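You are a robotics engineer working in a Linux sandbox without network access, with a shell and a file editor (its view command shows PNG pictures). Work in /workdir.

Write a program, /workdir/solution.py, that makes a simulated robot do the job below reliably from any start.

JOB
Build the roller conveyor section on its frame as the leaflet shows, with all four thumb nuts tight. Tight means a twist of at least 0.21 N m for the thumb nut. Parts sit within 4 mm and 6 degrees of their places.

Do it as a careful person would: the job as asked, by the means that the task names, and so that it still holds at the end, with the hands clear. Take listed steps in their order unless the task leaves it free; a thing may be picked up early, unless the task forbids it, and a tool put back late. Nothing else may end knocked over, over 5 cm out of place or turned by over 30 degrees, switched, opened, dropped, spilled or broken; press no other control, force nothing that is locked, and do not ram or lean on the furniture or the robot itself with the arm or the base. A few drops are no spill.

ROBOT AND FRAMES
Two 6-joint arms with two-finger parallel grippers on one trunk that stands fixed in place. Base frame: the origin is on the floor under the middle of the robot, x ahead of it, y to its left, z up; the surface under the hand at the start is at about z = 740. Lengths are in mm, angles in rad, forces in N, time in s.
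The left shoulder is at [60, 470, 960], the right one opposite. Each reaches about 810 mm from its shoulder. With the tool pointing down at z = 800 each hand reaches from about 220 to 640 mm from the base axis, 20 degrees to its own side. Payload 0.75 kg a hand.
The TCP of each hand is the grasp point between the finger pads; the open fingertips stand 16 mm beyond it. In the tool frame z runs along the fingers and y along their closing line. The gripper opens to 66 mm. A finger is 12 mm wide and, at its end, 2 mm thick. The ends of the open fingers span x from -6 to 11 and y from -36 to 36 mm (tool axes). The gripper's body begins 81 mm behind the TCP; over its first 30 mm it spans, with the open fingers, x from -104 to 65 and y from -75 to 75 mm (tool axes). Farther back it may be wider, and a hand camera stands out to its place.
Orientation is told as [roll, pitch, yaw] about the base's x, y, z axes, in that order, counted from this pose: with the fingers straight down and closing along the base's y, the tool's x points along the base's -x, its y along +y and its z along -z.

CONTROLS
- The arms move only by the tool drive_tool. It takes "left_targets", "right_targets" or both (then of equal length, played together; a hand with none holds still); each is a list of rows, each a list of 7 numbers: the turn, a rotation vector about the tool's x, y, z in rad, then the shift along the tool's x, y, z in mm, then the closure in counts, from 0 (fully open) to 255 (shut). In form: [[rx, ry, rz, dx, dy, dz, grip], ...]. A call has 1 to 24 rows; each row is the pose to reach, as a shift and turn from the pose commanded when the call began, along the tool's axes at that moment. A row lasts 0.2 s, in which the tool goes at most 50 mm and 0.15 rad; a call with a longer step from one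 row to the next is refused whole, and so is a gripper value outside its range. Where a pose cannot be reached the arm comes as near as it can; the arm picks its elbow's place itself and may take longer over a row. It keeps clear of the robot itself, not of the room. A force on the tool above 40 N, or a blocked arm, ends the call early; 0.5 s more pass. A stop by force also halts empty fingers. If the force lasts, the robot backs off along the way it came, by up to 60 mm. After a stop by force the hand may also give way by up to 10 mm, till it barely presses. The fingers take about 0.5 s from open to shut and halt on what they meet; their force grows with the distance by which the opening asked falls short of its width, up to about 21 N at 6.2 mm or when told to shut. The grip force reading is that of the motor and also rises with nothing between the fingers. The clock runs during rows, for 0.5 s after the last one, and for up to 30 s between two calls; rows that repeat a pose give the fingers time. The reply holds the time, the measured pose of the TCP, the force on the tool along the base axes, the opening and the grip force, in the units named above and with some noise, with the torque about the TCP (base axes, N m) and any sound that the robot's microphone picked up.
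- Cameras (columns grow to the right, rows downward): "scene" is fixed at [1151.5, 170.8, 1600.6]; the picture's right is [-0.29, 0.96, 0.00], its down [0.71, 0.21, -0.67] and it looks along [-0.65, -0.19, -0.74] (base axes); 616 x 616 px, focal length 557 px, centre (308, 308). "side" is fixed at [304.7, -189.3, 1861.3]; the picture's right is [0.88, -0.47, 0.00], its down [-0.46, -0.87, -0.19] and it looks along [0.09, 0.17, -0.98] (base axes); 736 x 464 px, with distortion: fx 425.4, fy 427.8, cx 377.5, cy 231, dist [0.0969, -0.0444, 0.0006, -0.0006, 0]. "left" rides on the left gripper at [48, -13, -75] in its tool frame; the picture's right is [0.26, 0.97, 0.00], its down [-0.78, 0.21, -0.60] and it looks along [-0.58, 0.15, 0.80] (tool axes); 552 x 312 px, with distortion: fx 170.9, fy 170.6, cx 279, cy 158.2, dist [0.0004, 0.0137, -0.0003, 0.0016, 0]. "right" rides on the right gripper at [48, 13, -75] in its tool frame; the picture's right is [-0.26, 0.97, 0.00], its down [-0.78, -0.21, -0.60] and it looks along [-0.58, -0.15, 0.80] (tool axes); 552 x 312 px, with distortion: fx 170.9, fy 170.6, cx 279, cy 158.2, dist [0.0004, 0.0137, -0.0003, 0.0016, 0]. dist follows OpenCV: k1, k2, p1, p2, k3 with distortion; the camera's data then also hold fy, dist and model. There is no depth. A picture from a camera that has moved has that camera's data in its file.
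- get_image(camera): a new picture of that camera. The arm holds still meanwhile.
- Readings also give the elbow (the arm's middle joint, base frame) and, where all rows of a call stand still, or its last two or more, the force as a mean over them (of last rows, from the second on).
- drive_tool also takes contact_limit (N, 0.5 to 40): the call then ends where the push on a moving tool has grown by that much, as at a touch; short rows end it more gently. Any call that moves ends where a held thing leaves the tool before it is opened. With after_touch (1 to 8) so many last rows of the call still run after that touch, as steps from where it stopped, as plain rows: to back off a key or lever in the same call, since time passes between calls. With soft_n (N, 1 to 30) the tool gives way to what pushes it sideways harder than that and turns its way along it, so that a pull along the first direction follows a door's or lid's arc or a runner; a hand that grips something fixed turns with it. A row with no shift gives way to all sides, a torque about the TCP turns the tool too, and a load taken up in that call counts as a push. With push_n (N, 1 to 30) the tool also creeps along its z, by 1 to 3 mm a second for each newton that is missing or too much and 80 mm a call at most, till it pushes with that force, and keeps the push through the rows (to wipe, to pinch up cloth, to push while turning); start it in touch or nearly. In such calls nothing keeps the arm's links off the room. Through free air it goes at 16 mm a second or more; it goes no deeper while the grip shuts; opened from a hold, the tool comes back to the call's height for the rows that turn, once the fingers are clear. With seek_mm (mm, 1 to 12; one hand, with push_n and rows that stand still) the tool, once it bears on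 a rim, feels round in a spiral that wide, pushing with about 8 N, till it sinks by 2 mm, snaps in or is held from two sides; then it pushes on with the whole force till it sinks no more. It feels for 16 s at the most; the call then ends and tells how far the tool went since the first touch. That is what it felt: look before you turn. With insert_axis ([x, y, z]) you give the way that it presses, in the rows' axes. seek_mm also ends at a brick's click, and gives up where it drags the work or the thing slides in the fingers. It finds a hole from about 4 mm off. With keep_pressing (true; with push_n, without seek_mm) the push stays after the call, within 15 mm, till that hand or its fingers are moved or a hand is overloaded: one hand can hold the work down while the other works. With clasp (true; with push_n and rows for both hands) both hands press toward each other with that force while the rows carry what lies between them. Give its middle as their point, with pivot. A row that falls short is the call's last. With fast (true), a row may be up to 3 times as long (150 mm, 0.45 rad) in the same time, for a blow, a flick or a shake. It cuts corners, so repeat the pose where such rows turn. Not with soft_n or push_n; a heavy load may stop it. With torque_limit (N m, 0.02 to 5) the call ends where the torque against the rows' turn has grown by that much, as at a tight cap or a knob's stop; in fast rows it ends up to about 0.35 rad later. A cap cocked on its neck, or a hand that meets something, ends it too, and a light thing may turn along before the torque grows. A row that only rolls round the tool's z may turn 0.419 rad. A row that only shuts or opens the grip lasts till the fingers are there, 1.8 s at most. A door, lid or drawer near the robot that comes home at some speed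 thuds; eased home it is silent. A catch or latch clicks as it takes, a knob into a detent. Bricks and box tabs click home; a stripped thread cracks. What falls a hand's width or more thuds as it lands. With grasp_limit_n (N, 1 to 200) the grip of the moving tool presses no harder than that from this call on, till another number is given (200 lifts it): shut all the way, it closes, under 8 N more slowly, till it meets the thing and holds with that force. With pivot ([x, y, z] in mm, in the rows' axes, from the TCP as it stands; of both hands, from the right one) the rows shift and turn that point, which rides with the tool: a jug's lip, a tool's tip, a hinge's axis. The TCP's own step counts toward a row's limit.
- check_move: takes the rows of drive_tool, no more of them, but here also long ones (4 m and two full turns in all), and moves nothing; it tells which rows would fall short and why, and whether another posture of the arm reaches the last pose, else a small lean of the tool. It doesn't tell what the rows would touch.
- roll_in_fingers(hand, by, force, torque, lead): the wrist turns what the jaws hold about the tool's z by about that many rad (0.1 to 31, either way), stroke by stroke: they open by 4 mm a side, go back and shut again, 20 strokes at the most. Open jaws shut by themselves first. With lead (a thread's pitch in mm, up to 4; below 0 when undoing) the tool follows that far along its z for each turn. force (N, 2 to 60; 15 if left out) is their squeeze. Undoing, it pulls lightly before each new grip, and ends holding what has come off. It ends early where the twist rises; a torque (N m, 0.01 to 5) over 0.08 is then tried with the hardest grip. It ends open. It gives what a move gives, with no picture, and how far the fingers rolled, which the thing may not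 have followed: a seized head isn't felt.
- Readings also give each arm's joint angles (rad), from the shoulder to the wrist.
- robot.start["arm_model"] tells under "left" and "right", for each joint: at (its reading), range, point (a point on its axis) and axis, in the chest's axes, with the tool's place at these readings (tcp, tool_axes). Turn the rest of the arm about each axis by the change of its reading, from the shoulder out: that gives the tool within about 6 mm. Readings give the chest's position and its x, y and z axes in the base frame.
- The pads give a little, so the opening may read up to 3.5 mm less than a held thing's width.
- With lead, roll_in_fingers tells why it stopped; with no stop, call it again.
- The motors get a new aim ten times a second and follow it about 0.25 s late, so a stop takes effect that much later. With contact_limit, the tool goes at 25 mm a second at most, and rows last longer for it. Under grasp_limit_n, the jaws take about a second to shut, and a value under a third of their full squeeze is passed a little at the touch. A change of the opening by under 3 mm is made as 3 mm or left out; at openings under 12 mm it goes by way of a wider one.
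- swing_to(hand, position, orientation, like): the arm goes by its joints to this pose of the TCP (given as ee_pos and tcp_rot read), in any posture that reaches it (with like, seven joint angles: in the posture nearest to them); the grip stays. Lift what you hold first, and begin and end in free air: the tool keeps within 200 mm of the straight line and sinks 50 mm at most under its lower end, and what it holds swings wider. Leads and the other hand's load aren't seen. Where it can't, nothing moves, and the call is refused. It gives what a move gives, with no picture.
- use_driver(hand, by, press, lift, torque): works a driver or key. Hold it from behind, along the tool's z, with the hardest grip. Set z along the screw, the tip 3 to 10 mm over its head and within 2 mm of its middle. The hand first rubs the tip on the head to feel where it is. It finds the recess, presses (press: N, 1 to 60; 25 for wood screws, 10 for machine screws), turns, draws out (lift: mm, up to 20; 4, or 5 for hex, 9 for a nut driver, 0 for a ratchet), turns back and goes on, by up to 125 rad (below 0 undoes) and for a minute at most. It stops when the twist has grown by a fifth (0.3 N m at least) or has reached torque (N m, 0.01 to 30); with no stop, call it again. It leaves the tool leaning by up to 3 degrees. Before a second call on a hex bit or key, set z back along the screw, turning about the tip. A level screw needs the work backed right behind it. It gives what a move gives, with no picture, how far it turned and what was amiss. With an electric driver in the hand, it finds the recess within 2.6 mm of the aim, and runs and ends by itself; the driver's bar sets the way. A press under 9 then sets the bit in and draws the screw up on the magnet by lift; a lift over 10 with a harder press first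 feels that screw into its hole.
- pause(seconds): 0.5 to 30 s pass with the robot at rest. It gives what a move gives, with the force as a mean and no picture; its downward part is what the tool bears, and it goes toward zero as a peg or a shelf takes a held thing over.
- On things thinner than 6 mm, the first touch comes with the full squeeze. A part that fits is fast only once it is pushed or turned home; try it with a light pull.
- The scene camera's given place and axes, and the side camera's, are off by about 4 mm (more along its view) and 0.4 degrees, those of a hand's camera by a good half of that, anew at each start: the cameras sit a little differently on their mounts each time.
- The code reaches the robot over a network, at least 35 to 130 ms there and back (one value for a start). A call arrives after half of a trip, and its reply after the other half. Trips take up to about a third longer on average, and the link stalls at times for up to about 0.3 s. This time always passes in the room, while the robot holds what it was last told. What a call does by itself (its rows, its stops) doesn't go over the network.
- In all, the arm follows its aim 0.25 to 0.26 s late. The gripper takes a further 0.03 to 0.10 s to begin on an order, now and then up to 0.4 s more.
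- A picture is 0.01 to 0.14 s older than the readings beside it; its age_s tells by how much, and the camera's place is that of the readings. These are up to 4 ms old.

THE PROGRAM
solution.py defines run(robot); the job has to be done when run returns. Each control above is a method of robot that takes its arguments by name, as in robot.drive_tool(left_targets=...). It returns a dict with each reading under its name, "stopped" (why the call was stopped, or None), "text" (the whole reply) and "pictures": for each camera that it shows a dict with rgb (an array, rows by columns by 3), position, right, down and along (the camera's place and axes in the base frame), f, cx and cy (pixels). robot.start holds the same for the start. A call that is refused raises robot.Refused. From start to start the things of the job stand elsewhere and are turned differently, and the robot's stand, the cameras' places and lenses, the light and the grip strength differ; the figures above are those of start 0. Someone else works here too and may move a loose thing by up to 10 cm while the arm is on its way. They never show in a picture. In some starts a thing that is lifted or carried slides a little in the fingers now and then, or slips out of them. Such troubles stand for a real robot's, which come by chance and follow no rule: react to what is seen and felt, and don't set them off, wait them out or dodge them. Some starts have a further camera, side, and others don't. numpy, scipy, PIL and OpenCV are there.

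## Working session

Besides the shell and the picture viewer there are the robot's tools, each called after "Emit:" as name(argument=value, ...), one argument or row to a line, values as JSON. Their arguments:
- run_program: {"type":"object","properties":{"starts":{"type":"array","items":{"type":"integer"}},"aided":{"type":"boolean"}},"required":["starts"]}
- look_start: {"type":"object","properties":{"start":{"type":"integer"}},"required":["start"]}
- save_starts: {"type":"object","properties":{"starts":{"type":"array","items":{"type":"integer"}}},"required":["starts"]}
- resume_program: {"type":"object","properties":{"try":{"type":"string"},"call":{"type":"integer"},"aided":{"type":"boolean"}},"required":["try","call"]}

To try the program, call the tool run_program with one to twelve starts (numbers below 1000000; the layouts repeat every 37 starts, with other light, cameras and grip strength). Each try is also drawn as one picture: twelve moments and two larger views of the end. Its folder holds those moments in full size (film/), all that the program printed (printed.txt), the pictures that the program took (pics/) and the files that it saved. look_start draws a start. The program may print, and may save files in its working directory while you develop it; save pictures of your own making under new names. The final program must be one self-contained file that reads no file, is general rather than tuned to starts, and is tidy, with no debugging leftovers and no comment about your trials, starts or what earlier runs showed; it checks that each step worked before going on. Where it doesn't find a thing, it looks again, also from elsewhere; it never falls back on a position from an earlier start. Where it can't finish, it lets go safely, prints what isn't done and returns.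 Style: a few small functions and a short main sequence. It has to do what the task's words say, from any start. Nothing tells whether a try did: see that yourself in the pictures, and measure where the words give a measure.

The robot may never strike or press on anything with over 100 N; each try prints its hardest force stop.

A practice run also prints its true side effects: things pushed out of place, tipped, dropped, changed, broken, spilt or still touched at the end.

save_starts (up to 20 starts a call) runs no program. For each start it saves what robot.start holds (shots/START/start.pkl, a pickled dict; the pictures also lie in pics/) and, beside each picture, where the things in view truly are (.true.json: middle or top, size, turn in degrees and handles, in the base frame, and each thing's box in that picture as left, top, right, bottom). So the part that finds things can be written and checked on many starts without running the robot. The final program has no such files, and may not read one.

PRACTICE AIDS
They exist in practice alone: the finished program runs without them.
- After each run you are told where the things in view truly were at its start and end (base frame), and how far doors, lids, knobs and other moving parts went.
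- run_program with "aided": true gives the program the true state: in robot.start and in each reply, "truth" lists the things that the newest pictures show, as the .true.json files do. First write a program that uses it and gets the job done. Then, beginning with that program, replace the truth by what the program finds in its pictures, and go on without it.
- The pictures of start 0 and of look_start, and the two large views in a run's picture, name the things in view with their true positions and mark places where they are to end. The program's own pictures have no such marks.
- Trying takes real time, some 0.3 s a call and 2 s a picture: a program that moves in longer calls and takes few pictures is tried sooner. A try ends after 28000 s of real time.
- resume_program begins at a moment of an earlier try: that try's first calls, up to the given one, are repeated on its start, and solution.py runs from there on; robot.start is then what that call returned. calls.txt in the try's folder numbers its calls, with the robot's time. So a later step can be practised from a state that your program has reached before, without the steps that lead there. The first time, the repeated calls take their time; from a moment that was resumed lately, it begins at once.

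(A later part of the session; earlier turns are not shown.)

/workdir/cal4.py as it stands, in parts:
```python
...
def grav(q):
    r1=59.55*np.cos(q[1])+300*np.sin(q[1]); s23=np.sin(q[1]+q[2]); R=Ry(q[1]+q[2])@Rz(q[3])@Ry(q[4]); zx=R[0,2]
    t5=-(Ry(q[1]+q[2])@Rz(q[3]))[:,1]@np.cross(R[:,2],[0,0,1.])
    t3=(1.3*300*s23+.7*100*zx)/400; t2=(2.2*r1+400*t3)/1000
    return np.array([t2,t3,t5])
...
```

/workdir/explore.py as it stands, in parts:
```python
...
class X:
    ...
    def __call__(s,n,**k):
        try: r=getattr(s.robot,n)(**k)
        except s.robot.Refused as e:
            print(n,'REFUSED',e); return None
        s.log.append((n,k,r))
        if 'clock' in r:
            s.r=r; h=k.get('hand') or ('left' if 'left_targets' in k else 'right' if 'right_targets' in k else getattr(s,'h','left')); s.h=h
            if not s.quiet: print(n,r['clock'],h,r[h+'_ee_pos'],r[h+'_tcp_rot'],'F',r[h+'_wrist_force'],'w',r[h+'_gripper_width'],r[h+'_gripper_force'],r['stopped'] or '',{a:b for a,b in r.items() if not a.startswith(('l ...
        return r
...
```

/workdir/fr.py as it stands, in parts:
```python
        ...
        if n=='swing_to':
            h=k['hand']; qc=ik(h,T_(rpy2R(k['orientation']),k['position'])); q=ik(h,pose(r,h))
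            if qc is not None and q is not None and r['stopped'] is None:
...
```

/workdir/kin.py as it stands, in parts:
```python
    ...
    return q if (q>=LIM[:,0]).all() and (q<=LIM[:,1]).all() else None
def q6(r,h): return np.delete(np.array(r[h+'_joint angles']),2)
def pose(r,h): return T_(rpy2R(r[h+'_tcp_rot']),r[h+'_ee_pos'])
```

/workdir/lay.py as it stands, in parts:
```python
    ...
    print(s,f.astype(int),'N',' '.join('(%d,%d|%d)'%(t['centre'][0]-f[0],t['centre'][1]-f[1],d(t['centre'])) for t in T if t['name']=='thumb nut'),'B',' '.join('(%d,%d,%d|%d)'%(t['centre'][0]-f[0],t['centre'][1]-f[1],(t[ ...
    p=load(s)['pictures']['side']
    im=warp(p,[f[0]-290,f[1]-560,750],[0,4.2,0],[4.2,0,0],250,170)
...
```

View /workdir/v/g.png

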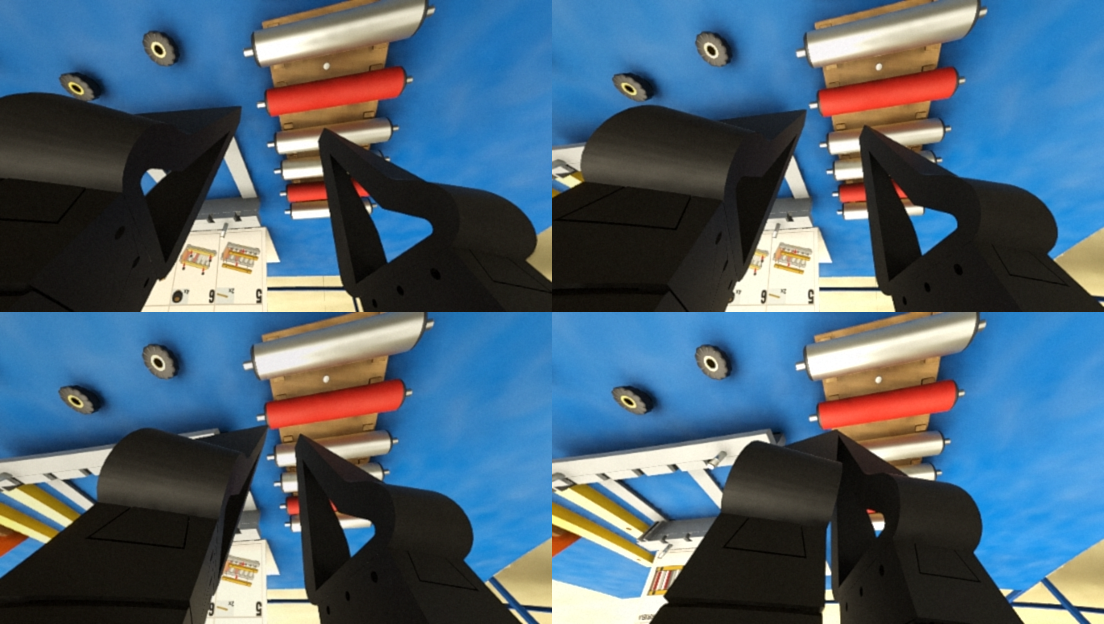

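```bash
mkdir -p /workdir/src; cd /workdir/src; cat > a_geom.py <<'E'
"""Builds the roller conveyor section that the leaflet shows."""
import itertools

import cv2
import numpy as np
from scipy.spatial.transform import Rotation

TABLE = 740.0
DOWN = np.diag([-1.0, 1.0, -1.0, 1.0])      # fingers straight down, closing along y


class Trouble(Exception):
    """A step did not go as planned."""


# ---------------------------------------------------------------- poses

def at(x=0.0, y=0.0, z=0.0):
    pose = np.eye(4)
    pose[:3, 3] = x, y, z
    return pose


def turn(axis, angle):
    i, j = (axis + 1) % 3, (axis + 2) % 3
    pose = np.eye(4)
    pose[i, i] = pose[j, j] = np.cos(angle)
    pose[j, i] = np.sin(angle)
    pose[i, j] = -pose[j, i]
    return pose


def flat(x, y, yaw, z=TABLE):
    return at(x, y, z) @ turn(2, yaw)


def yaw_of(pose):
    return np.arctan2(pose[1, 0], pose[0, 0])


def inverse(pose):
    result = np.eye(4)
    result[:3, :3] = pose[:3, :3].T
    result[:3, 3] = -pose[:3, :3].T @ pose[:3, 3]
    return result


def apply(pose, points):
    return np.asarray(points) @ pose[:3, :3].T + pose[:3, 3]


def from_step(step):
    """The pose of a step, given as a rotation vector and a shift."""
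    pose = at(*step[3:])
    pose[:3, :3] = cv2.Rodrigues(np.array(step[:3], float))[0]
    return pose


def step_between(first, second):
    pose = inverse(first) @ second
    return np.r_[Rotation.from_matrix(pose[:3, :3]).as_rotvec(), pose[:3, 3]]


def twists_in(pose, twists):
    """Small motions given in the base frame, as steps of that pose."""
    rotation, origin = pose[:3, :3], pose[:3, 3]
    return np.c_[twists[:, :3] @ rotation, (twists[:, 3:] + np.cross(twists[:, :3], origin)) @ rotation]


def twists_of(pose):
    """The six small motions about and along the axes of a pose, in the base frame."""
    return twists_in(inverse(pose), np.eye(6))


def wrapped(angle, period=2 * np.pi):
    return (angle + period / 2) % period - period / 2


def grid(*axes):
    return np.array(list(itertools.product(*axes)), float)

E
cat > b_arm.py <<'E'

# ---------------------------------------------------------------- arms

LINKS = [(0, 0, 0), (0, 0, 0), (59.55, 0, 300), (0, 0, 300), (0, 0, 0), (0, 0, 0)]
JOINT_AXES = [2, 1, 1, 2, 1, 2]
HAND_LENGTH = 199.7
JOINT_LOW = np.array([-2.9, -1.7, 0.36, -2.9, 0.2, -3.0])
JOINT_HIGH = np.array([2.9, 1.205, 3.0, 2.9, 2.15, 3.0])
# Spread of an arm's unknown errors: joint zeros, sag, camera mount, shoulder mount.
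ERROR_SPREAD = np.repeat([0.02, 0.05, 0.01, 0.004, 2.5, 0.005, 5.0], 3)
SAGGING = [1, 2, 4]
OPEN = 66.0


class Arm:
    """One arm. Poses are true ones: its calibrated errors and joint friction are allowed for."""

    def __init__(self, robot, name):
        self.robot, self.name = robot, name
        self.side = 1 if name == 'left' else -1
        self.shoulder = at(60, 470 * self.side, 960)
        self.signs = np.array([-self.side, 1, 1, -self.side, 1, -self.side])
        self.errors = np.zeros(len(ERROR_SPREAD))
        self.way = np.ones(6)
        self.extra_lag = np.zeros((2, 6))
        self.opening = OPEN
        self.held = None
        self.read(robot.start)
        self.commanded = self.chain(self.joints)[-1]
        self.mount = inverse(self.commanded) @ camera_pose(robot.start['pictures'][name])

    def chain(self, joints):
        """Ideal poses of the six joints and of the tool."""
        poses = [self.shoulder]
        for link, axis, angle in zip(LINKS, JOINT_AXES, joints * self.signs):
            poses.append(poses[-1] @ at(*link) @ turn(axis, angle))
        return poses[1:] + [poses[-1] @ at(z=HAND_LENGTH)]

    def joint_twists(self, chain):
        return np.array([sign * np.r_[pose[:3, axis], np.cross(pose[:3, 3], pose[:3, axis])]
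                         for pose, axis, sign in zip(chain, JOINT_AXES, self.signs)])

    @staticmethod
    def load(joints):
        """Rough share of the arm's weight that the three pitching joints bear."""
        _, lift, elbow, roll, wrist, _ = joints
        sine, cosine = np.sin(lift + elbow), np.cos(lift + elbow)
        hand = sine * np.cos(wrist) + cosine * np.cos(roll) * np.sin(wrist)
        forearm = 0.975 * sine + 0.175 * hand
        return np.array([0.131 * np.cos(lift) + 0.66 * np.sin(lift) + 0.4 * forearm, forearm,
                         cosine * np.cos(roll) * np.sin(wrist) + sine * np.cos(wrist)])

    def bend(self, joints):
        offsets = self.errors[:6].copy()
        offsets[SAGGING] += self.errors[6:9] * self.load(joints)
        return offsets

    def base(self):
        return self.shoulder @ from_step(self.errors[15:]) @ inverse(self.shoulder)

    @property
    def pose(self):
        return self.base() @ self.chain(self.joints + self.bend(self.joints))[-1]

    def eye(self, tool):
        return tool @ self.mount @ from_step(self.errors[9:15])

    def camera(self, joints):
        """The camera's pose at these readings, and how it moves with each of the arm's errors."""
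        chain = [self.base() @ pose for pose in self.chain(joints + self.bend(joints))]
        camera, turns = self.eye(chain[-1]), self.joint_twists(chain)
        return camera, np.vstack([turns, turns[SAGGING] * self.load(joints)[:, None],
                                  twists_of(camera), twists_of(self.shoulder)])

    def solve(self, pose):
        """Joint readings that put the tool at a pose; None if it is out of reach."""
        local = inverse(self.base() @ self.shoulder) @ pose
        x, y, z = local[:3, 3] - HAND_LENGTH * local[:3, 2]
        upper, lower, crook = np.hypot(59.55, 300), 300, np.arctan2(59.55, 300)
        cosine = (x * x + y * y + z * z - upper ** 2 - lower ** 2) / (2 * upper * lower)
        if abs(cosine) > 1:
            return None
        swing, fold = np.arctan2(y, x), np.arccos(cosine)
        lift = np.arctan2(np.hypot(x, y), z) - np.arctan2(lower * np.sin(fold), upper + lower * cosine)
        wrist = (turn(2, swing) @ turn(1, lift + fold)).T @ local
        joints = self.signs * [swing, lift - crook, fold + crook, np.arctan2(wrist[1, 2], wrist[0, 2]),
                               np.arccos(np.clip(wrist[2, 2], -1, 1)), np.arctan2(wrist[2, 1], -wrist[2, 0])]
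        joints = joints - self.bend(joints - self.errors[:6])
        return joints if (joints > JOINT_LOW).all() and (joints < JOINT_HIGH).all() else None

    def read(self, reply):
        """Takes in a reply. The tool's position is read more finely than the joints, so both count."""
        joints = np.delete(np.array(reply[self.name + '_joint angles'], float), 2)
        chain = self.chain(joints)
        told = at(*reply[self.name + '_ee_pos'])
        told[:3, :3] = Rotation.from_euler('xyz', reply[self.name + '_tcp_rot']).as_matrix()
        weight = np.repeat([0.5, 0.01], 3)
        slope = twists_in(chain[-1], self.joint_twists(chain)) * weight
        miss = step_between(chain[-1], told @ DOWN) * weight
        self.joints = joints + np.linalg.solve(slope @ slope.T + np.eye(6), slope @ miss)
        self.width = reply[self.name + '_gripper_width']

    def lag(self, joints):
        """How far each joint comes to rest from its aim when it has last moved in self.way."""
        shoulder = self.load(joints)[0]
        rising = [-3.4, -4.5 + 10 * shoulder, -3.5, -4.2, -4.8, -5.3]
        falling = [3.4, 13 + 40 * shoulder, 14, 3.8, 4.6, 5.3]
        return np.where(self.way > 0, *(np.array([rising, falling]) / 1000 + self.extra_lag))

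    def aims(self, path):
        """The poses to command so that the joints follow a path."""
        aims, last = [], self.joints
        for joints in path:
            moves = abs(joints - last) > 5e-4
            self.way = np.where(moves, np.sign(joints - last), self.way)
            last = np.where(moves, joints, last)
            aims.append(self.chain(joints - self.lag(joints))[-1])
        return aims

    def rows(self, aims):
        closure = float(np.clip(255 * (1 - self.opening / OPEN), 0, 255))
        rows = [[*map(float, step_between(self.commanded, aim)), closure] for aim in aims]
        self.commanded = aims[-1]
        return rows

    def play(self, aims, **options):
        """Commands the poses, in rows short enough to be taken."""
        steps = []
        for first, second in zip([self.commanded] + aims, aims):
            step = step_between(first, second)
            count = int(max(np.linalg.norm(step[:3]) / 0.14, np.linalg.norm(step[3:]) / 48)) + 1
            steps += [first @ from_step(step * (k + 1) / count) for k in range(count)]
        for first in range(0, len(steps), 24):
            rows = self.rows(steps[first:first + 24])
            reply = self.robot.drive_tool(**{self.name + '_targets': rows}, **options)
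            self.read(reply)
            if reply['stopped']:
                self.lose_aim()
                raise Trouble(f"the {self.name} arm was stopped: {reply['stopped']}")

    def lose_aim(self):
        self.commanded = self.chain(self.joints)[-1]

    def follow(self, path, learn=True):
        """Moves along a joint path; in free air the miss at its end tells the friction."""
        aims = self.aims(path)
        self.play(aims + aims[-1:])
        if learn:
            miss = np.clip(self.joints - path[-1], -0.01, 0.01)
            self.extra_lag[(self.way < 0).astype(int), range(6)] += 0.7 * miss
            self.extra_lag = np.clip(self.extra_lag, -0.02, 0.02)

    def reach(self, pose):
        joints = self.solve(pose)
        if joints is None:
            raise Trouble(f'the {self.name} arm cannot reach {pose[:3, 3].round()}')
        return joints

    def line(self, pose, stride=20.0):
        """The joint path that takes the tool straight to a pose."""
        start, end = self.pose, self.reach(pose)
        step = step_between(start, pose)
        count = int(max(np.linalg.norm(step[3:]), 250 * np.linalg.norm(step[:3])) / stride) + 1
        path = [self.solve(start @ from_step(step * k / count)) for k in range(1, count)]
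        return [joints for joints in path if joints is not None] + [end]

    def move(self, pose, stride=20.0, learn=True):
        self.follow(self.line(pose, stride), learn)

    def swing(self, pose):
        """Goes to a pose by the joints, through free air."""
        change = self.reach(pose) - self.joints
        count = int(max(abs(change) / [0.07, 0.07, 0.07, 0.11, 0.11, 0.13])) + 1
        self.follow([self.joints + change * (k + 1) / count for k in range(count)])

    def settle(self, pose, within=0.6):
        """Corrects until the tool is at the pose; a turn counts by what it does 100 mm away."""
        for _ in range(8):
            miss = step_between(self.pose, pose)
            if max(100 * np.linalg.norm(miss[:3]), np.linalg.norm(miss[3:])) < within:
                break
            self.follow([self.reach(pose)])

    def set_fingers(self, opening):
        self.opening = opening
        self.play([self.commanded] * 3)

    def park(self):
        """Swings the hand out of the way, which also fixes the commanded pose anew."""
        aim = at(300, 480 * self.side, 1030) @ DOWN
        self.read(self.robot.swing_to(hand=self.name, position=aim[:3, 3].tolist(), orientation=[0, 0, 0],
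                                      like=[0, -0.37, 0, 2.07, 0, 1.45, 0]))
        self.commanded = aim

E
cat > c_view.py <<'E'

# ---------------------------------------------------------------- pictures and edge fitting

def camera_pose(picture):
    left, _, right = np.linalg.svd(np.array([picture['right'], picture['down'], picture['along']]).T)
    pose = at(*picture['position'])
    pose[:3, :3] = left @ right
    return pose


def sample(image, pixels):
    pixels = pixels.astype(np.float32)
    return cv2.remap(image, pixels[..., 0], pixels[..., 1], cv2.INTER_LINEAR, borderMode=cv2.BORDER_REPLICATE)


class View:
    """A picture with its camera; `usable` leaves out the border and the hand's own fingers."""

    def __init__(self, picture, pose):
        self.pose = pose
        self.rgb = picture['rgb'].astype(np.float32)
        self.light = 255 * (self.rgb / 255) ** 1.8
        self.focal = np.array([picture['f'], picture.get('fy', picture['f'])])
        self.centre = np.array([picture['cx'], picture['cy']]) - 0.5
        self.lens = picture.get('dist', np.zeros(5))
        self.usable = np.pad(np.ones(np.subtract(self.rgb.shape[:2], 8), np.float32), 4)

    def pixels(self, points):
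        """Where points, given in the camera's axes, show in the picture."""
        k1, k2, p1, p2, k3 = self.lens
        depth = np.maximum(points[..., 2], 1e-3)
        x, y = points[..., 0] / depth, points[..., 1] / depth
        r2 = np.minimum(x * x + y * y, 5)
        gain = 1 + r2 * (k1 + r2 * (k2 + r2 * k3))
        return np.stack([x * gain + 2 * p1 * x * y + p2 * (r2 + 2 * x * x),
                         y * gain + p1 * (r2 + 2 * y * y) + 2 * p2 * x * y], -1) * self.focal + self.centre

    def project(self, points):
        return self.pixels(apply(inverse(self.pose), points))

    def sees(self, pixels):
        return sample(self.usable, pixels.reshape(1, -1, 2) if pixels.ndim < 3 else pixels).reshape(pixels.shape[:-1]) > 0.99

    def outline(self, pose, edges):
        """Pixels and normals of the edge points of a thing at a pose in the camera's axes, and which are in view."""
        points = apply(pose, edges[:, :3])
        pixels = self.pixels(points)
        along = self.pixels(points + 0.5 * edges[:, 3:] @ pose[:3, :3].T) - pixels
        length = np.linalg.norm(along, axis=1) + 1e-9
        seen = self.sees(pixels) & (length * points[:, 2] > 0.12 * self.focal[0])
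        return pixels, along[:, ::-1] * [-1, 1] / length[:, None], seen

    def nearest_edges(self, pixels, normals, reach):
        """Offset along each normal to the likeliest edge, and that edge's contrast."""
        offsets = np.arange(-reach - 1, reach + 1.01, 0.5)
        line = pixels[:, None] + offsets[None, :, None] * normals[:, None]
        along = (normals[:, ::-1] * [1, -1])[:, None]
        profile = sum(sample(self.light, line + k * along) for k in (-0.8, 0, 0.8)) / 3
        slope = np.linalg.norm(profile[:, 2:] - profile[:, :-2], axis=2)
        inner, offsets = slope[:, 1:-1], offsets[2:-2]
        peaks = (inner >= slope[:, :-2]) & (inner > slope[:, 2:]) & (inner > 0.35 * slope.max(1, keepdims=True))
        score = np.minimum(inner, 40) * peaks * np.exp(-0.5 * (offsets / (0.6 * reach)) ** 2)
        best = score.argmax(1)
        before, peak, after = (slope[range(len(best)), best + k] for k in range(3))
        shift = 0.25 * (before - after) / np.minimum(before - 2 * peak + after, -1e-6)
        return offsets[best] + shift, peak * (score.max(1) > 0)

    def edge_directions(self):
        """Per pixel, the doubled angle of the edge there as a vector of length up to one."""
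        image = cv2.GaussianBlur(self.light, (0, 0), 1)
        gx, gy = cv2.Sobel(image, -1, 1, 0) / 8, cv2.Sobel(image, -1, 0, 1) / 8
        field = np.dstack([(gx * gx - gy * gy).sum(2), (2 * gx * gy).sum(2)])
        field *= (self.usable / ((gx * gx + gy * gy).sum(2) + 60))[..., None]
        return cv2.GaussianBlur(field, (0, 0), 1.5)

    def best_match(self, poses, edges):
        """Of many poses in the camera's axes, the one at which the edges match the picture best."""
        field, scores = self.edge_directions(), []
        edges = edges[::len(edges) // 150 + 1]
        for batch in np.array_split(poses, len(poses) // 2000 + 1):
            turns = batch[:, :3, :3].transpose(0, 2, 1)
            points = edges[:, :3] @ turns + batch[:, None, :3, 3]
            pixels = self.pixels(points)
            dx, dy = np.moveaxis(self.pixels(points + edges[:, 3:] @ turns) - pixels, -1, 0)
            doubled = np.stack([dy * dy - dx * dx, -2 * dx * dy], -1) / (dx * dx + dy * dy + 1e-9)[..., None]
            scores.append((sample(field, pixels) * doubled).sum(2).mean(1))
        return poses[np.concatenate(scores).argmax()]

    def fit(self, pose, edges_at, spread, reaches=(5, 4, 3, 2.5, 2, 2)):
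        """Fits a thing's pose in the camera's axes to the edges in the picture.

        edges_at(pose) gives the thing's unhidden edge points, spread how far each of its six motions may
        go. Returns the pose, its information matrix, and the share and number of edge points that match.
        """
        start, prior = pose, np.diag(np.array(spread, float) ** -2)
        nudges = [from_step(step) for step in np.diag(np.repeat([1e-4, 1e-2], 3))]
        for reach in reaches:
            edges = edges_at(pose)
            pixels, normals, seen = self.outline(pose, edges) if len(edges) else ([], [], [])
            if sum(seen) < 10:
                return start, prior, 0.0, 0
            points, pixels, normals = edges[seen, :3], pixels[seen], normals[seen]
            offsets, contrast = self.nearest_edges(pixels, normals, reach)
            slopes = np.array([((self.pixels(apply(pose @ nudge, points)) - pixels) * normals).sum(1)
                               for nudge in nudges]).T / np.repeat([1e-4, 1e-2], 3)
            trust, step, gone = 4 * np.clip(contrast / 25, 0, 1) * (contrast > 7), np.zeros(6), step_between(start, pose)
            for _ in range(6):
                weights = trust / (1 + ((offsets - slopes @ step) * 5 / reach) ** 2) ** 2
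                information = slopes.T @ (weights[:, None] * slopes) + prior
                step = np.linalg.solve(information, slopes.T @ (weights * offsets) - prior @ gone)
            pose = pose @ from_step(step)
        matches = (abs(offsets - slopes @ step) < 0.8) & (contrast > 7)
        return pose, information, matches.mean(), int(matches.sum())

E
cat > d_things.py <<'E'

# ---------------------------------------------------------------- the things and their shapes

# The frame's own axes: x across it and away from the robot, y towards slot 1, z up from the table.
RAIL_TOP, RAIL_END, RAIL_INSIDE, RAIL_OUTSIDE = 46.0, 170.0, 72.0, 105.0
SLOTS = 135.0 - 50 * np.arange(6)
STUD_X, STUD_Y, STUD_TOP = 89.0, 110.0, 74.0
CHANNEL = -150.0
CROSS_MEMBERS = [(138, 166), (-4, 24), (-166, -138)]


def segment(start, end, count):
    """Edge points along a line, each with the edge's direction."""
    start, span = np.array(start, float), np.subtract(end, start, dtype=float)
    shares = (np.arange(count)[:, None] + 0.5) / count
    return np.c_[start + shares * span, np.tile(span / np.linalg.norm(span), (count, 1))]


def circle(centre, axis, radius, count):
    angles = np.arange(count) * 2 * np.pi / count
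    u, v = np.eye(3)[(axis + 1) % 3], np.eye(3)[(axis + 2) % 3]
    cosine, sine = np.cos(angles)[:, None], np.sin(angles)[:, None]
    return np.c_[centre + radius * (cosine * u + sine * v), cosine * v - sine * u]


def flanks(start, end, radius, eye, count):
    """The two lines that bound a cylinder as seen from the eye."""
    line = segment(start, end, count)
    axis, to_eye = line[0, 3:], eye - np.array(start)
    to_eye = to_eye - axis * (to_eye @ axis)
    distance = max(np.linalg.norm(to_eye), radius + 1)
    lean, to_eye = radius / distance, to_eye / distance
    return np.vstack([line + np.r_[radius * (lean * to_eye + k * np.sqrt(1 - lean ** 2) * np.cross(axis, to_eye)), 0, 0, 0]
                      for k in (-1, 1)])


def box(xs, ys, zs):
    return np.sort(np.array([xs, ys, zs], float)).T


class Thing:
    """A rigid thing: its pose, the boxes that fill it, and the edges that it shows."""
    boxes = np.zeros((0, 2, 3))

    def __init__(self, pose):
        self.pose = pose

    @property
    def place(self):
        return self.pose[:3, 3]

    def hides(self, points, eye, inset=0.15):
        """Which points, in the thing's own axes, it hides from the eye."""
        sight = (eye - points)[:, None] + 1e-9
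        first = (self.boxes[:, 0] + inset - points[:, None]) / sight
        second = (self.boxes[:, 1] - inset - points[:, None]) / sight
        enter, leave = np.minimum(first, second).max(2), np.maximum(first, second).min(2)
        return ((enter < leave) & (leave > 0) & (enter < 1)).any(1)

    def distance(self, points):
        """How far points in the base frame are from the thing."""
        local = apply(inverse(self.pose), points)[:, None]
        beyond = np.maximum(self.boxes[:, 0] - local, local - self.boxes[:, 1])
        return (np.linalg.norm(np.maximum(beyond, 0), axis=2) + np.minimum(beyond.max(2), 0)).min(1)

    def edges_in(self, view, others):
        """The function that gives the edges left in sight when the thing has a pose in the camera's axes."""
        def edges_at(pose):
            edges = self.edges(inverse(pose)[:3, 3])
            for other in others:
                if other is not self and len(edges):
                    to_other = inverse(other.pose) @ view.pose
                    edges = edges[~other.hides(apply(to_other @ pose, edges[:, :3]), to_other[:3, 3], -1)]
            return edges
        return edges_at


def frame_shape():
    edges, boxes = [], []
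    top, wall, under = RAIL_TOP, 84.2, 32.7
    lands = np.r_[RAIL_END, np.c_[SLOTS + 6.4, SLOTS - 6.4].ravel(), -RAIL_END]
    for s in (-1, 1):
        inside, outside = s * RAIL_INSIDE, s * RAIL_OUTSIDE
        edges += [segment([outside, -RAIL_END, z], [outside, RAIL_END, z], n) for z, n in ((top, 60), (under, 40))]
        edges += [segment([inside, a, 2], [inside, b, 2], 11) for a, b in ((-130, -10), (30, 130))]
        edges += [segment([inside + s, y, top], [s * wall - s, y, top], 3) for y in lands[1:-1]]
        edges += [segment([s * wall, y - 4, top], [s * wall, y + 4, top], 2) for y in SLOTS]
        for a, b in zip(lands[::2], lands[1::2]):
            edges.append(segment([inside, a - 2, top], [inside, max(b, -136) + 2, top], 7 if b > CHANNEL else 2))
            boxes.append(box([inside, s * wall + s], [a, b], [2, top]))
        boxes += [box([inside, s * wall], [-RAIL_END, RAIL_END], [2, 34]),
                  box([s * wall, outside], [-RAIL_END, RAIL_END], [under, top])]
        for k in (-1, 1):
            y = k * RAIL_END
            edges += [segment([inside + s, y, top], [outside - s, y, top], 10),
                      segment([inside, y, 6], [inside, y, top - 2], 8),
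                      segment([outside, y, under + 1], [outside, y, top - 1], 3)]
            boxes += [box([s * 64.6, inside], [CHANNEL + k * 5.5, CHANNEL + k * 8], [5, top]),
                      box(s * STUD_X + np.array([-2.8, 2.8]), k * STUD_Y + np.array([-2.8, 2.8]), [top, STUD_TOP])]
    for a, b in CROSS_MEMBERS:
        edges += [segment([-62, y, 4.9], [62, y, 4.9], 24) for y in (a, b)]
        boxes.append(box([-RAIL_INSIDE, RAIL_INSIDE], [a, b], [2, 4.9]))
    return np.vstack(edges), np.array(boxes)


class Frame(Thing):
    straight_edges, boxes = frame_shape()

    def edges(self, eye):
        studs = [flanks([x, y, RAIL_TOP + 3], [x, y, STUD_TOP - 3], 3.9, eye, 8)
                 for x, y in grid([-STUD_X, STUD_X], [-STUD_Y, STUD_Y])]
        edges = np.vstack([self.straight_edges] + studs)
        return edges[~self.hides(edges[:, :3], eye)]

E
cat > e_cell.py <<'E'

# ---------------------------------------------------------------- what the robot knows of its cell

class Calibration:
    """Finds both arms' errors and the frame's place from all sightings of the frame."""
    FLOOR = np.diag(np.repeat([0.0005, 0.15], 3) ** 2)

    def __init__(self, arms, frame):
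        self.arms, self.frame = arms, frame
        self.places = np.array([[*frame.place[:2], yaw_of(frame.pose)]])
        self.spreads = [np.array([20, 20, 0.1])]
        self.first_guess = self.places[0].copy()
        self.sightings = []

    def loosen(self, by):
        """From now on the frame may lie that many mm from where it was."""
        self.places = np.vstack([self.places, [*self.frame.place[:2], yaw_of(self.frame.pose)]])
        self.spreads.append(by * np.array([1, 1, 1 / 200]))

    def add(self, arm, seen, information):
        root = np.linalg.cholesky(np.linalg.inv(2 * np.linalg.inv(information) + self.FLOOR)).T
        self.sightings.append((arm, arm.joints, seen, root, len(self.places) - 1))
        for _ in range(3):
            self.improve()
        self.frame.pose = flat(*self.places[-1])

    def improve(self):
        size, count = len(ERROR_SPREAD), self.places.size
        links = np.eye(count) - np.eye(count, k=-3)
        prior = np.zeros((2 * size + count,) * 2)
        prior[:-count, :-count] = np.diag(np.tile(1 / ERROR_SPREAD, 2))
        prior[-count:, -count:] = links / np.concatenate(self.spreads)[:, None]
        state = np.r_[self.arms[0].errors, self.arms[1].errors, (self.places - self.first_guess).ravel()]
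        slopes, misses = [], []
        for arm, joints, seen, root, epoch in self.sightings:
            frame, (camera, twists) = flat(*self.places[epoch]), arm.camera(joints)
            slope, first = np.zeros((6, len(state))), size * self.arms.index(arm)
            slope[:, first:first + size] = -twists_in(frame, twists).T
            first = 2 * size + 3 * epoch
            slope[3:5, first:first + 2], slope[2, first + 2] = frame[:2, :2].T, 1
            slopes.append(root @ slope)
            misses.append(root @ step_between(camera @ seen, frame))
        slopes, misses, weights = np.array(slopes), np.array(misses), np.ones(len(misses))
        for _ in range(4):
            rows = np.vstack([prior, *(slopes * weights[:, None, None])])
            step = -np.linalg.solve(rows.T @ rows, rows.T @ np.r_[prior @ state, (misses * weights[:, None]).ravel()])
            weights = (1 + ((misses + slopes @ step) ** 2).sum(1) / 20) ** -0.5
        self.arms[0].errors += step[:size]
        self.arms[1].errors += step[size:2 * size]
        self.places += step[2 * size:].reshape(-1, 3)
        self.dbg = (np.linalg.inv(rows.T @ rows), weights)

E
cat > ../build.sh <<'E'
#!/bin/bash
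cd /workdir; cat src/[a-y]_*.py > conv.py
E
chmod +x ../build.sh; ../build.sh; cd ..; python3 - <<'E'
import conv,pickle,numpy as np,time,kin,grav
from conv import *
np.set_printoptions(precision=4,suppress=True,linewidth=200)
class R: start=pickle.load(open('shots/0/start.pkl','rb'))
for h in('left','right'):
    a=Arm(R,h); print(a.joints,a.pose[:3,3],a.mount[:3,3]); a.errors=np.random.randn(21)*ERROR_SPREAD
    print(a.solve(a.pose)-a.joints); q=a.joints+[.1,.1,.1,.4,.3,0]; print(a.load(q),grav.grav(q))
    C,tw=a.camera(q); e=np.random.randn(21)*ERROR_SPREAD*1e-2; a.errors+=e; print(step_between(C,a.camera(q)[0])*100,e@twists_in(C,tw)*100)
    t=time.time(); [a.camera(q) for i in range(100)]; t1=time.time(); P=a.pose; [a.solve(P) for i in range(100)]; print(t1-t,time.time()-t1)
E
```

```text
[ 0.6711 -0.0214  1.7036 -0.0005  1.4694  0.6682] [ 333.5679  252.9012 1028.1434] [ 47.5051 -12.4361 -75.3816]
[ 0. -0.  0. -0.  0.  0.]
[ 0.5211  0.8468 -0.4646] [ 0.5212  0.8468 -0.4735]
[ 0.0389  0.0133 -0.0171  0.2154  5.6844  2.2108] [ 0.0389  0.0133 -0.0171  0.2895  5.6923  2.2605]
0.04448199272155762 0.0073130130767822266
[ 0.9744  0.6138  0.9569 -0.0001  1.5859  0.9721] [351.2394 -41.0564 971.3023] [ 48.4317  12.9422 -74.2605]
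[ 0.     -0.0002 -0.      0.      0.      0.    ]
[ 0.8799  0.872  -0.4776] [ 0.8799  0.872  -0.4686]
[ 0.1075  0.0672 -0.0047  9.0259 -7.8276 -3.2349] [ 0.1074  0.0673 -0.0048  9.041  -7.7778 -3.2119]
0.04570269584655762 0.007425069808959961
```

```bash
cd /workdir; python3 - <<'E'
s=open('src/b_arm.py').read()
s=s.replace("cosine * np.cos(roll) * np.sin(wrist) + sine * np.cos(wrist)])","cosine * np.sin(wrist) + sine * np.cos(roll) * np.cos(wrist)])")
open('src/b_arm.py','w').write(s)
E
cat > exp1.py <<'E'
from conv import *
import pickle,time
np.set_printoptions(precision=2,suppress=True,linewidth=170)
def dark(v):
    m=(cv2.GaussianBlur(v.rgb,(0,0),1.).max(2)<50).astype(np.uint8)
    m=cv2.morphologyEx(m,cv2.MORPH_OPEN,np.ones((5,5))); v.usable*=cv2.dilate(m,np.ones((7,7)))==0
def looking(arm,position,target,yaw):
    position=np.array(position,float)
    for _ in range(30):
        pose=flat(*position[:2],yaw,position[2])@DOWN
        sweet=pose[:3,:3]@[-0.26,0.12*arm.side,0.96]; want=np.array(target)-arm.eye(pose)[:3,3]; want/=np.linalg.norm(want)
        axis=np.cross(sweet,want); pose[:3,:3]=cv2.Rodrigues(axis)[0]@pose[:3,:3]
        if arm.solve(pose) is not None: return pose
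        d=np.array([330,400*arm.side])-position[:2]; position[:2]+=15*d/np.linalg.norm(d)
class C:
    def __init__(s,robot):
        s.robot=robot; s.arms=[Arm(robot,h) for h in('left','right')]; s.log=[]
        for a in s.arms: a.park()
        p=robot.get_image(camera='scene')['pictures']['scene']; v=View(p,camera_pose(p)); s.scene=p
        s.frame=f=Frame(flat(525,25,0)); t=time.process_time(); cam=inverse(v.pose)
        poses=np.array([cam@flat(*g) for g in grid(np.arange(380,680,5),np.arange(-130,180,5),np.arange(-.12,.13,.03))])
        T=v.best_match(poses,f.edges_in(v,[])(cam@f.pose)); T,H,fr,n=v.fit(T,f.edges_in(v,[]),[.005,.005,.05,10,10,3]); W=v.pose@T
        f.pose=flat(*W[:2,3],yaw_of(W)); print('scene',W[:3,3],yaw_of(W),fr,n,time.process_time()-t)
        s.cal=Calibration(s.arms,f)
    def look(s,a,tag=''):
        p=s.robot.get_image(camera=a.name)['pictures'][a.name]; v=View(p,a.camera(a.joints)[0]); dark(v); f=s.frame; T0=T=inverse(v.pose)@f.pose; E=f.edges_in(v,[])
        k=sum(x[0] is a for x in s.cal.sightings)
        if k<4:
            g=np.arange(-.13,.131,.013); W=grid(g,g,g[::2]); W=W[np.linalg.norm(W,axis=1)<.137]; piv=at(0,-14,88)
            e=E(T); T=v.best_match(np.array([piv@from_step([*w,0,0,0])@inverse(piv)@T for w in W]),e[v.outline(T,e)[2]])
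        T,H,fr,n=v.fit(T,E,[.05]*3+[15]*3,(7,7,5,4,3,2.5,2,2))
        tcp=apply(inverse(f.pose),a.pose[:3,3]); d=step_between(T0,T)
        if fr>.5 and n>40: s.cal.add(a,T,H)
        print(a.name[0],tag,'frac %.2f n %d'%(fr,n),'rot %.2f pos %.1f'%(np.linalg.norm(d[:3])*57.3,np.linalg.norm(d[3:]+np.cross(d[:3],tcp))))
        s.log.append(dict(h=a.name,p=p,q=a.joints,tag=tag,T=T,H=H,fr=fr,n=n,w=a.width)); return v
    def save(s):
        for d in s.log:
            a=s.arms[d['h']=='right']; d['C']=a.camera(d['q'])[0]; a2=a.joints; a.joints=d['q']; d['tool']=a.pose; a.joints=a2
        pickle.dump(dict(log=s.log,scene=s.scene,frame=s.frame.pose,errors=[a.errors for a in s.arms],mount=[a.mount for a in s.arms]),open('log.pkl','wb'))
    def calibrate(s,a):
        x,y=s.frame.place[:2]; k=a.side; c=[x,y,770]
        for pos,tg,yaw in[((x-170,y+k*100,980),c,0),((x-60,y+k*230,930),c,-1.4*k),((x-150,y+k*60,900),c,.7*k),((x-20,y+k*120,1000),c,-2.2*k),
                ((x-100,y+k*150,880),(x-20,y+k*70,770),-.7*k),((x-170,y+k*60,1070),(x-120,y+k*60,740),0),((x-100,y+k*330,1070),(x-50,y+k*330,740),0),((330,k*380,930),c,-.6*k)]:
            P=looking(a,pos,tg,yaw); a.swing(P); e=step_between(a.pose,P); s.look(a,'cal %.0f'%np.linalg.norm(e[3:]))
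def run(robot):
    c=C(robot); L,R=c.arms
    c.calibrate(L); L.park(); c.calibrate(R); print(c.frame.place, c.cal.dbg[1]); 
    for a in c.arms: print(a.errors*np.where(ERROR_SPREAD<1,57.3,1))
    print(np.sqrt(np.diag(c.cal.dbg[0]))[:21]*np.where(ERROR_SPREAD<1,57.3,1))
    R.park()
    for yaw in(-1.5708,0):
        P=flat(380,70,yaw,900)@DOWN; L.swing(P); out=[]
        for i in range(6):
            e=step_between(L.pose,P); out.append('%.1f/%.1f'%(100*np.linalg.norm(e[:3]),np.linalg.norm(e[3:]))); L.follow([L.reach(P)])
        print(out)
        R.swing(flat(390,-75,1.5708,890)@turn(1,-.8)@DOWN); c.look(R,'fing'); c.log[-1]['other']=L.pose
        R.swing(flat(330,-200,1.,950)@DOWN)
    c.save()
E
./build.sh; cat > solution.py <<'E'
import sys
sys.path.insert(0,'/workdir')
from exp1 import run
E
```

```text
(no output)
```

Emit:
run_program(
  starts=[0,13],
)

```text
start 0: the program ran to its end; ended at 121 s after 61 calls; force stops 0; side effects: none; picture: runs/010_start0/film.png
truly, at the start (base frame, mm): steel roller middle [343.0, 345.0, 761.0], turned 0.0 degrees; steel roller middle [451.0, 345.0, 761.0], turned 180.0 degrees; steel roller middle [499.0, 345.0, 761.0], turned 0.0 degrees; brake roller middle [395.0, 345.0, 761.0], turned 0.0 degrees; steel roller middle [603.0, 345.0, 761.0], turned 0.0 degrees; brake roller middle [551.0, 345.0, 761.0], turned 0.0 degrees; end stop middle [520.0, -315.0, 789.0], turned -90.0 degrees; guide bar middle [720.0, -232.0, 748.0], turned 3.0 degrees; guide bar middle [557.0, -414.0, 748.0], turned -177.0 degrees; thumb nut middle [339.0, 141.0, 748.0], turned 167.0 degrees; thumb nut middle [344.0, -85.0, 748.0], turned 42.0 degrees; thumb nut middle [286.0, 61.0, 748.0], turned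 13.0 degrees; thumb nut middle [343.0, 204.0, 748.0], turned -88.0 degrees; conveyor frame middle [500.0, 50.0, 777.0], turned -90.0 degrees
truly, at the end (base frame, mm): steel roller middle [343.0, 345.0, 761.0], turned 0.0 degrees; steel roller middle [451.0, 345.0, 761.0], turned 180.0 degrees; steel roller middle [499.0, 345.0, 761.0], turned 0.0 degrees; brake roller middle [395.0, 345.0, 761.0], turned 0.0 degrees; steel roller middle [603.0, 345.0, 761.0], turned 0.0 degrees; brake roller middle [551.0, 345.0, 761.0], turned 0.0 degrees; end stop middle [520.0, -315.0, 789.0], turned -90.0 degrees; guide bar middle [720.0, -232.0, 748.0], turned 3.0 degrees; guide bar middle [557.0, -414.0, 748.0], turned -177.0 degrees; thumb nut middle [339.0, 141.0, 748.0], turned 167.0 degrees; thumb nut middle [344.0, -85.0, 748.0], turned 42.0 degrees; thumb nut middle [286.0, 61.0, 748.0], turned 13.0 degrees; thumb nut middle [343.0, 204.0, 748.0], turned -88.0 degrees; conveyor frame middle [500.0, 50.0, 777.0], turned -90.0 degrees; conveyor leaflet middle [795.0, 143.0, 873.0], turned -78.0 degrees
scene [503.36  45.76 734.12] 0.0022570456960342156 0.9803600654664485 599 0.9553889690000001
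l cal 2 frac 0.97 n 522 rot 5.04 pos 8.6
l cal 3 frac 0.95 n 553 rot 1.50 pos 1.2
l cal 2 frac 0.96 n 400 rot 0.49 pos 1.5
l cal 2 frac 0.98 n 480 rot 0.25 pos 1.1
l cal 3 frac 0.98 n 402 rot 0.05 pos 0.3
l cal 2 frac 0.89 n 475 rot 0.16 pos 1.0
l cal 4 frac 0.91 n 356 rot 0.25 pos 1.1
l cal 2 frac 0.93 n 472 rot 0.12 pos 1.0
r cal 2 frac 0.95 n 494 rot 7.85 pos 9.6
r cal 5 frac 0.98 n 555 rot 0.48 pos 1.5
r cal 3 frac 0.96 n 389 rot 0.14 pos 2.4
r cal 2 frac 0.96 n 489 rot 0.13 pos 0.6
r cal 3 frac 0.96 n 407 rot 0.07 pos 0.4
r cal 3 frac 0.87 n 453 rot 0.09 pos 0.4
r cal 2 frac 0.94 n 397 rot 0.11 pos 1.1
r cal 3 frac 0.84 n 453 rot 0.10 pos 0.6
[499.01  49.32 740.  ] [0.97 0.94 0.88 0.94 0.97 0.84 0.96 0.96 0.96 0.97 0.95 0.98 0.96 0.97 0.97 0.99]
[ 1.36  0.18 -0.56 -3.68  0.24 -0.81 -0.14  0.05  0.05 -0.12 -0.39 -0.29  0.43 -0.72 -2.34  0.18 -0.05 -0.09 -0.86 -1.49 -2.97]
[ 0.41 -0.33  0.62 -1.63  0.33 -5.28  0.08 -0.13  0.13  0.1  -0.09 -0.12  1.07 -0.91 -1.47 -0.08 -0.09  0.03  1.13  1.27 -1.73]
[0.46 0.19 0.13 0.02 0.06 0.23 0.13 0.12 0.07 0.05 0.14 0.18 0.36 0.58 0.55 0.08 0.09 0.28 4.66 3.5  1.02]
['0.4/2.1', '0.9/3.5', '0.8/2.4', '0.7/0.4', '0.6/1.5', '0.2/1.5']
r fing frac 0.91 n 419 rot 0.06 pos 0.6
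['0.3/1.2', '0.4/0.8', '0.6/1.7', '0.1/1.7', '0.1/1.8', '0.3/1.3']
r fing frac 0.90 n 419 rot 0.04 pos 0.8

start 13: the program ran to its end; ended at 118 s after 61 calls; force stops 0; side effects: none; picture: runs/010_start13/film.png
truly, at the start (base frame, mm): steel roller middle [443.0, 345.0, 761.0], turned 0.0 degrees; steel roller middle [551.0, 345.0, 761.0], turned 180.0 degrees; steel roller middle [599.0, 345.0, 761.0], turned 0.0 degrees; brake roller middle [495.0, 345.0, 761.0], turned 0.0 degrees; steel roller middle [703.0, 345.0, 761.0], turned 0.0 degrees; brake roller middle [651.0, 345.0, 761.0], turned 0.0 degrees; end stop middle [620.0, -315.0, 789.0], turned -90.0 degrees; guide bar middle [614.0, -166.0, 748.0], turned 0.0 degrees; guide bar middle [730.0, -242.0, 748.0], turned -6.0 degrees; thumb nut middle [396.0, -185.0, 748.0], turned -95.0 degrees; thumb nut middle [393.0, -34.0, 748.0], turned 177.0 degrees; thumb nut middle [428.0, 207.0, 748.0], turned 99.0 degrees; thumb nut middle [445.0, 40.0, 748.0], turned 26.0 degrees
truly, at the end (base frame, mm): steel roller middle [443.0, 345.0, 761.0], turned 0.0 degrees; steel roller middle [551.0, 345.0, 761.0], turned 180.0 degrees; steel roller middle [599.0, 345.0, 761.0], turned 0.0 degrees; brake roller middle [495.0, 345.0, 761.0], turned 0.0 degrees; steel roller middle [703.0, 345.0, 761.0], turned 0.0 degrees; brake roller middle [651.0, 345.0, 761.0], turned 0.0 degrees; end stop middle [620.0, -315.0, 789.0], turned -90.0 degrees; guide bar middle [614.0, -166.0, 748.0], turned 0.0 degrees; guide bar middle [730.0, -242.0, 748.0], turned -6.0 degrees; thumb nut middle [396.0, -185.0, 748.0], turned -95.0 degrees; thumb nut middle [393.0, -34.0, 748.0], turned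 177.0 degrees; thumb nut middle [428.0, 207.0, 748.0], turned 99.0 degrees; thumb nut middle [445.0, 40.0, 748.0], turned 26.0 degrees; conveyor frame middle [600.0, 50.0, 777.0], turned -90.0 degrees
scene [594.71  44.98 742.69] 0.0024208231553746904 0.9491255961844197 597 0.8597351400000001
l cal 5 frac 0.96 n 510 rot 2.28 pos 10.7
l cal 1 frac 0.97 n 562 rot 0.54 pos 4.1
l cal 4 frac 0.93 n 425 rot 0.24 pos 1.0
l cal 1 frac 0.97 n 492 rot 0.06 pos 0.3
l cal 1 frac 0.96 n 396 rot 0.05 pos 0.6
l cal 2 frac 0.89 n 458 rot 0.14 pos 1.0
l cal 3 frac 0.90 n 349 rot 0.05 pos 1.2
l cal 2 frac 0.86 n 439 rot 0.08 pos 0.5
r cal 5 frac 0.96 n 522 rot 4.24 pos 8.6
r cal 2 frac 0.97 n 571 rot 0.28 pos 6.8
r cal 4 frac 0.95 n 411 rot 0.14 pos 1.2
r cal 2 frac 0.94 n 496 rot 0.12 pos 0.8
r cal 2 frac 0.96 n 414 rot 0.06 pos 0.8
r cal 1 frac 0.90 n 471 rot 0.19 pos 0.5
r cal 3 frac 0.94 n 317 rot 0.14 pos 1.4
r cal 3 frac 0.77 n 443 rot 0.23 pos 1.4
[601.8   52.62 740.  ] [0.94 0.98 0.95 0.97 0.99 0.96 0.96 0.99 0.98 0.97 0.99 0.97 0.92 0.9  0.93 0.95]
[-0.07 -0.12 -0.13 -0.23 -0.58 -2.26 -0.04  0.18  0.06  0.08 -0.03 -0.01  0.66 -0.19 -3.55  0.04  0.14  0.   -1.28  1.58 -0.93]
[-1.2  -0.51  0.61  4.4  -1.17 -1.78  0.18 -0.18 -0.05  0.28  0.21  0.15 -1.66  1.8   5.5   0.13  0.07 -0.07  0.84 -2.06 -1.6 ]
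[0.45 0.21 0.16 0.03 0.05 0.23 0.11 0.16 0.08 0.04 0.14 0.18 0.34 0.55 0.51 0.07 0.1  0.28 4.65 3.5  1.02]
['0.9/1.2', '0.4/3.1', '1.1/2.0', '0.3/0.4', '0.3/1.7', '0.4/1.9']
r fing frac 0.91 n 356 rot 0.03 pos 0.9
['0.4/1.7', '0.2/0.7', '0.2/0.2', '0.1/0.3', '0.3/1.4', '0.8/1.3']
r fing frac 0.92 n 364 rot 0.05 pos 0.3
```

```bash
cd /workdir; cat > exp2.py <<'E'
from conv import *
import pickle
def run(robot):
    L,R=[Arm(robot,h) for h in('left','right')]; R.park(); L.park(); rec=[]
    L.swing(flat(420,70,-.3,860)@DOWN); q=L.joints-L.lag(L.joints)
    for d in [.001]*30+[-.001]*55+[.003]*22+[-.003]*22:
        q=q+d; L.play([L.chain(q)[-1]]*2); rec.append((q,L.joints))
    for i in range(10):
        L.read(robot.pause(seconds=1)); rec.append((q,L.joints))
    pickle.dump(rec,open('rec.pkl','wb'))
E
sed -i 's/exp1/exp2/' solution.py; python3 - <<'E'
import pickle,numpy as np,cv2
from conv import *
ims=[]
for s in(0,13):
    D=pickle.load(open(f'runs/010_start{s}/log.pkl','rb')); row=[]
    for i,d in enumerate([d for d in D['log'] if d['tag']=='fing']):
        v=View(d['p'],d['C']); k=5
        U,V=np.meshgrid(np.arange(-70*k,70*k)/k,np.arange(-90*k,25*k)/k)
        P=np.dstack([U*0+4,U,V]) if i==0 else np.dstack([U,U*0-33,V])
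        im=cv2.remap(d['p']['rgb'],*np.moveaxis(v.project(apply(d['other'],P)).astype(np.float32),-1,0),cv2.INTER_CUBIC)
        im=(255*(im/255)**.6).astype(np.uint8)
        for a in range(-70,70,10):
            for b in range(-90,25,10): cv2.circle(im,((a+70)*k,(b+90)*k),2 if a*b else 3,(255,0,0) if a*b else (0,255,0),-1)
        row.append(im)
    ims.append(np.hstack(row))
cv2.imwrite('v/f.png',np.vstack(ims)[:,:,::-1])
E
```

```text
(no output)
```

Emit:
run_program(
  starts=[0],
)

```text
start 0: the program ran to its end; ended at 156 s after 142 calls; force stops 0; side effects: none; picture: runs/011_start0/film.png
truly, at the start (base frame, mm): steel roller middle [343.0, 345.0, 761.0], turned 0.0 degrees; steel roller middle [451.0, 345.0, 761.0], turned 180.0 degrees; steel roller middle [499.0, 345.0, 761.0], turned 0.0 degrees; brake roller middle [395.0, 345.0, 761.0], turned 0.0 degrees; steel roller middle [603.0, 345.0, 761.0], turned 0.0 degrees; brake roller middle [551.0, 345.0, 761.0], turned 0.0 degrees; end stop middle [520.0, -315.0, 789.0], turned -90.0 degrees; guide bar middle [720.0, -232.0, 748.0], turned 3.0 degrees; guide bar middle [557.0, -414.0, 748.0], turned -177.0 degrees; thumb nut middle [339.0, 141.0, 748.0], turned 167.0 degrees; thumb nut middle [344.0, -85.0, 748.0], turned 42.0 degrees; thumb nut middle [286.0, 61.0, 748.0], turned 13.0 degrees; thumb nut middle [343.0, 204.0, 748.0], turned -88.0 degrees; conveyor frame middle [500.0, 50.0, 777.0], turned -90.0 degrees
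truly, at the end (base frame, mm): steel roller middle [343.0, 345.0, 761.0], turned 0.0 degrees; steel roller middle [451.0, 345.0, 761.0], turned 180.0 degrees; steel roller middle [499.0, 345.0, 761.0], turned 0.0 degrees; brake roller middle [395.0, 345.0, 761.0], turned 0.0 degrees; steel roller middle [603.0, 345.0, 761.0], turned 0.0 degrees; brake roller middle [551.0, 345.0, 761.0], turned 0.0 degrees; end stop middle [520.0, -315.0, 789.0], turned -90.0 degrees; guide bar middle [720.0, -232.0, 748.0], turned 3.0 degrees; guide bar middle [557.0, -414.0, 748.0], turned -177.0 degrees; thumb nut middle [339.0, 141.0, 748.0], turned 167.0 degrees; thumb nut middle [344.0, -85.0, 748.0], turned 42.0 degrees; thumb nut middle [286.0, 61.0, 748.0], turned 13.0 degrees; thumb nut middle [343.0, 204.0, 748.0], turned -88.0 degrees; conveyor frame middle [500.0, 50.0, 777.0], turned -90.0 degrees; conveyor leaflet middle [795.0, 143.0, 873.0], turned -78.0 degrees
```

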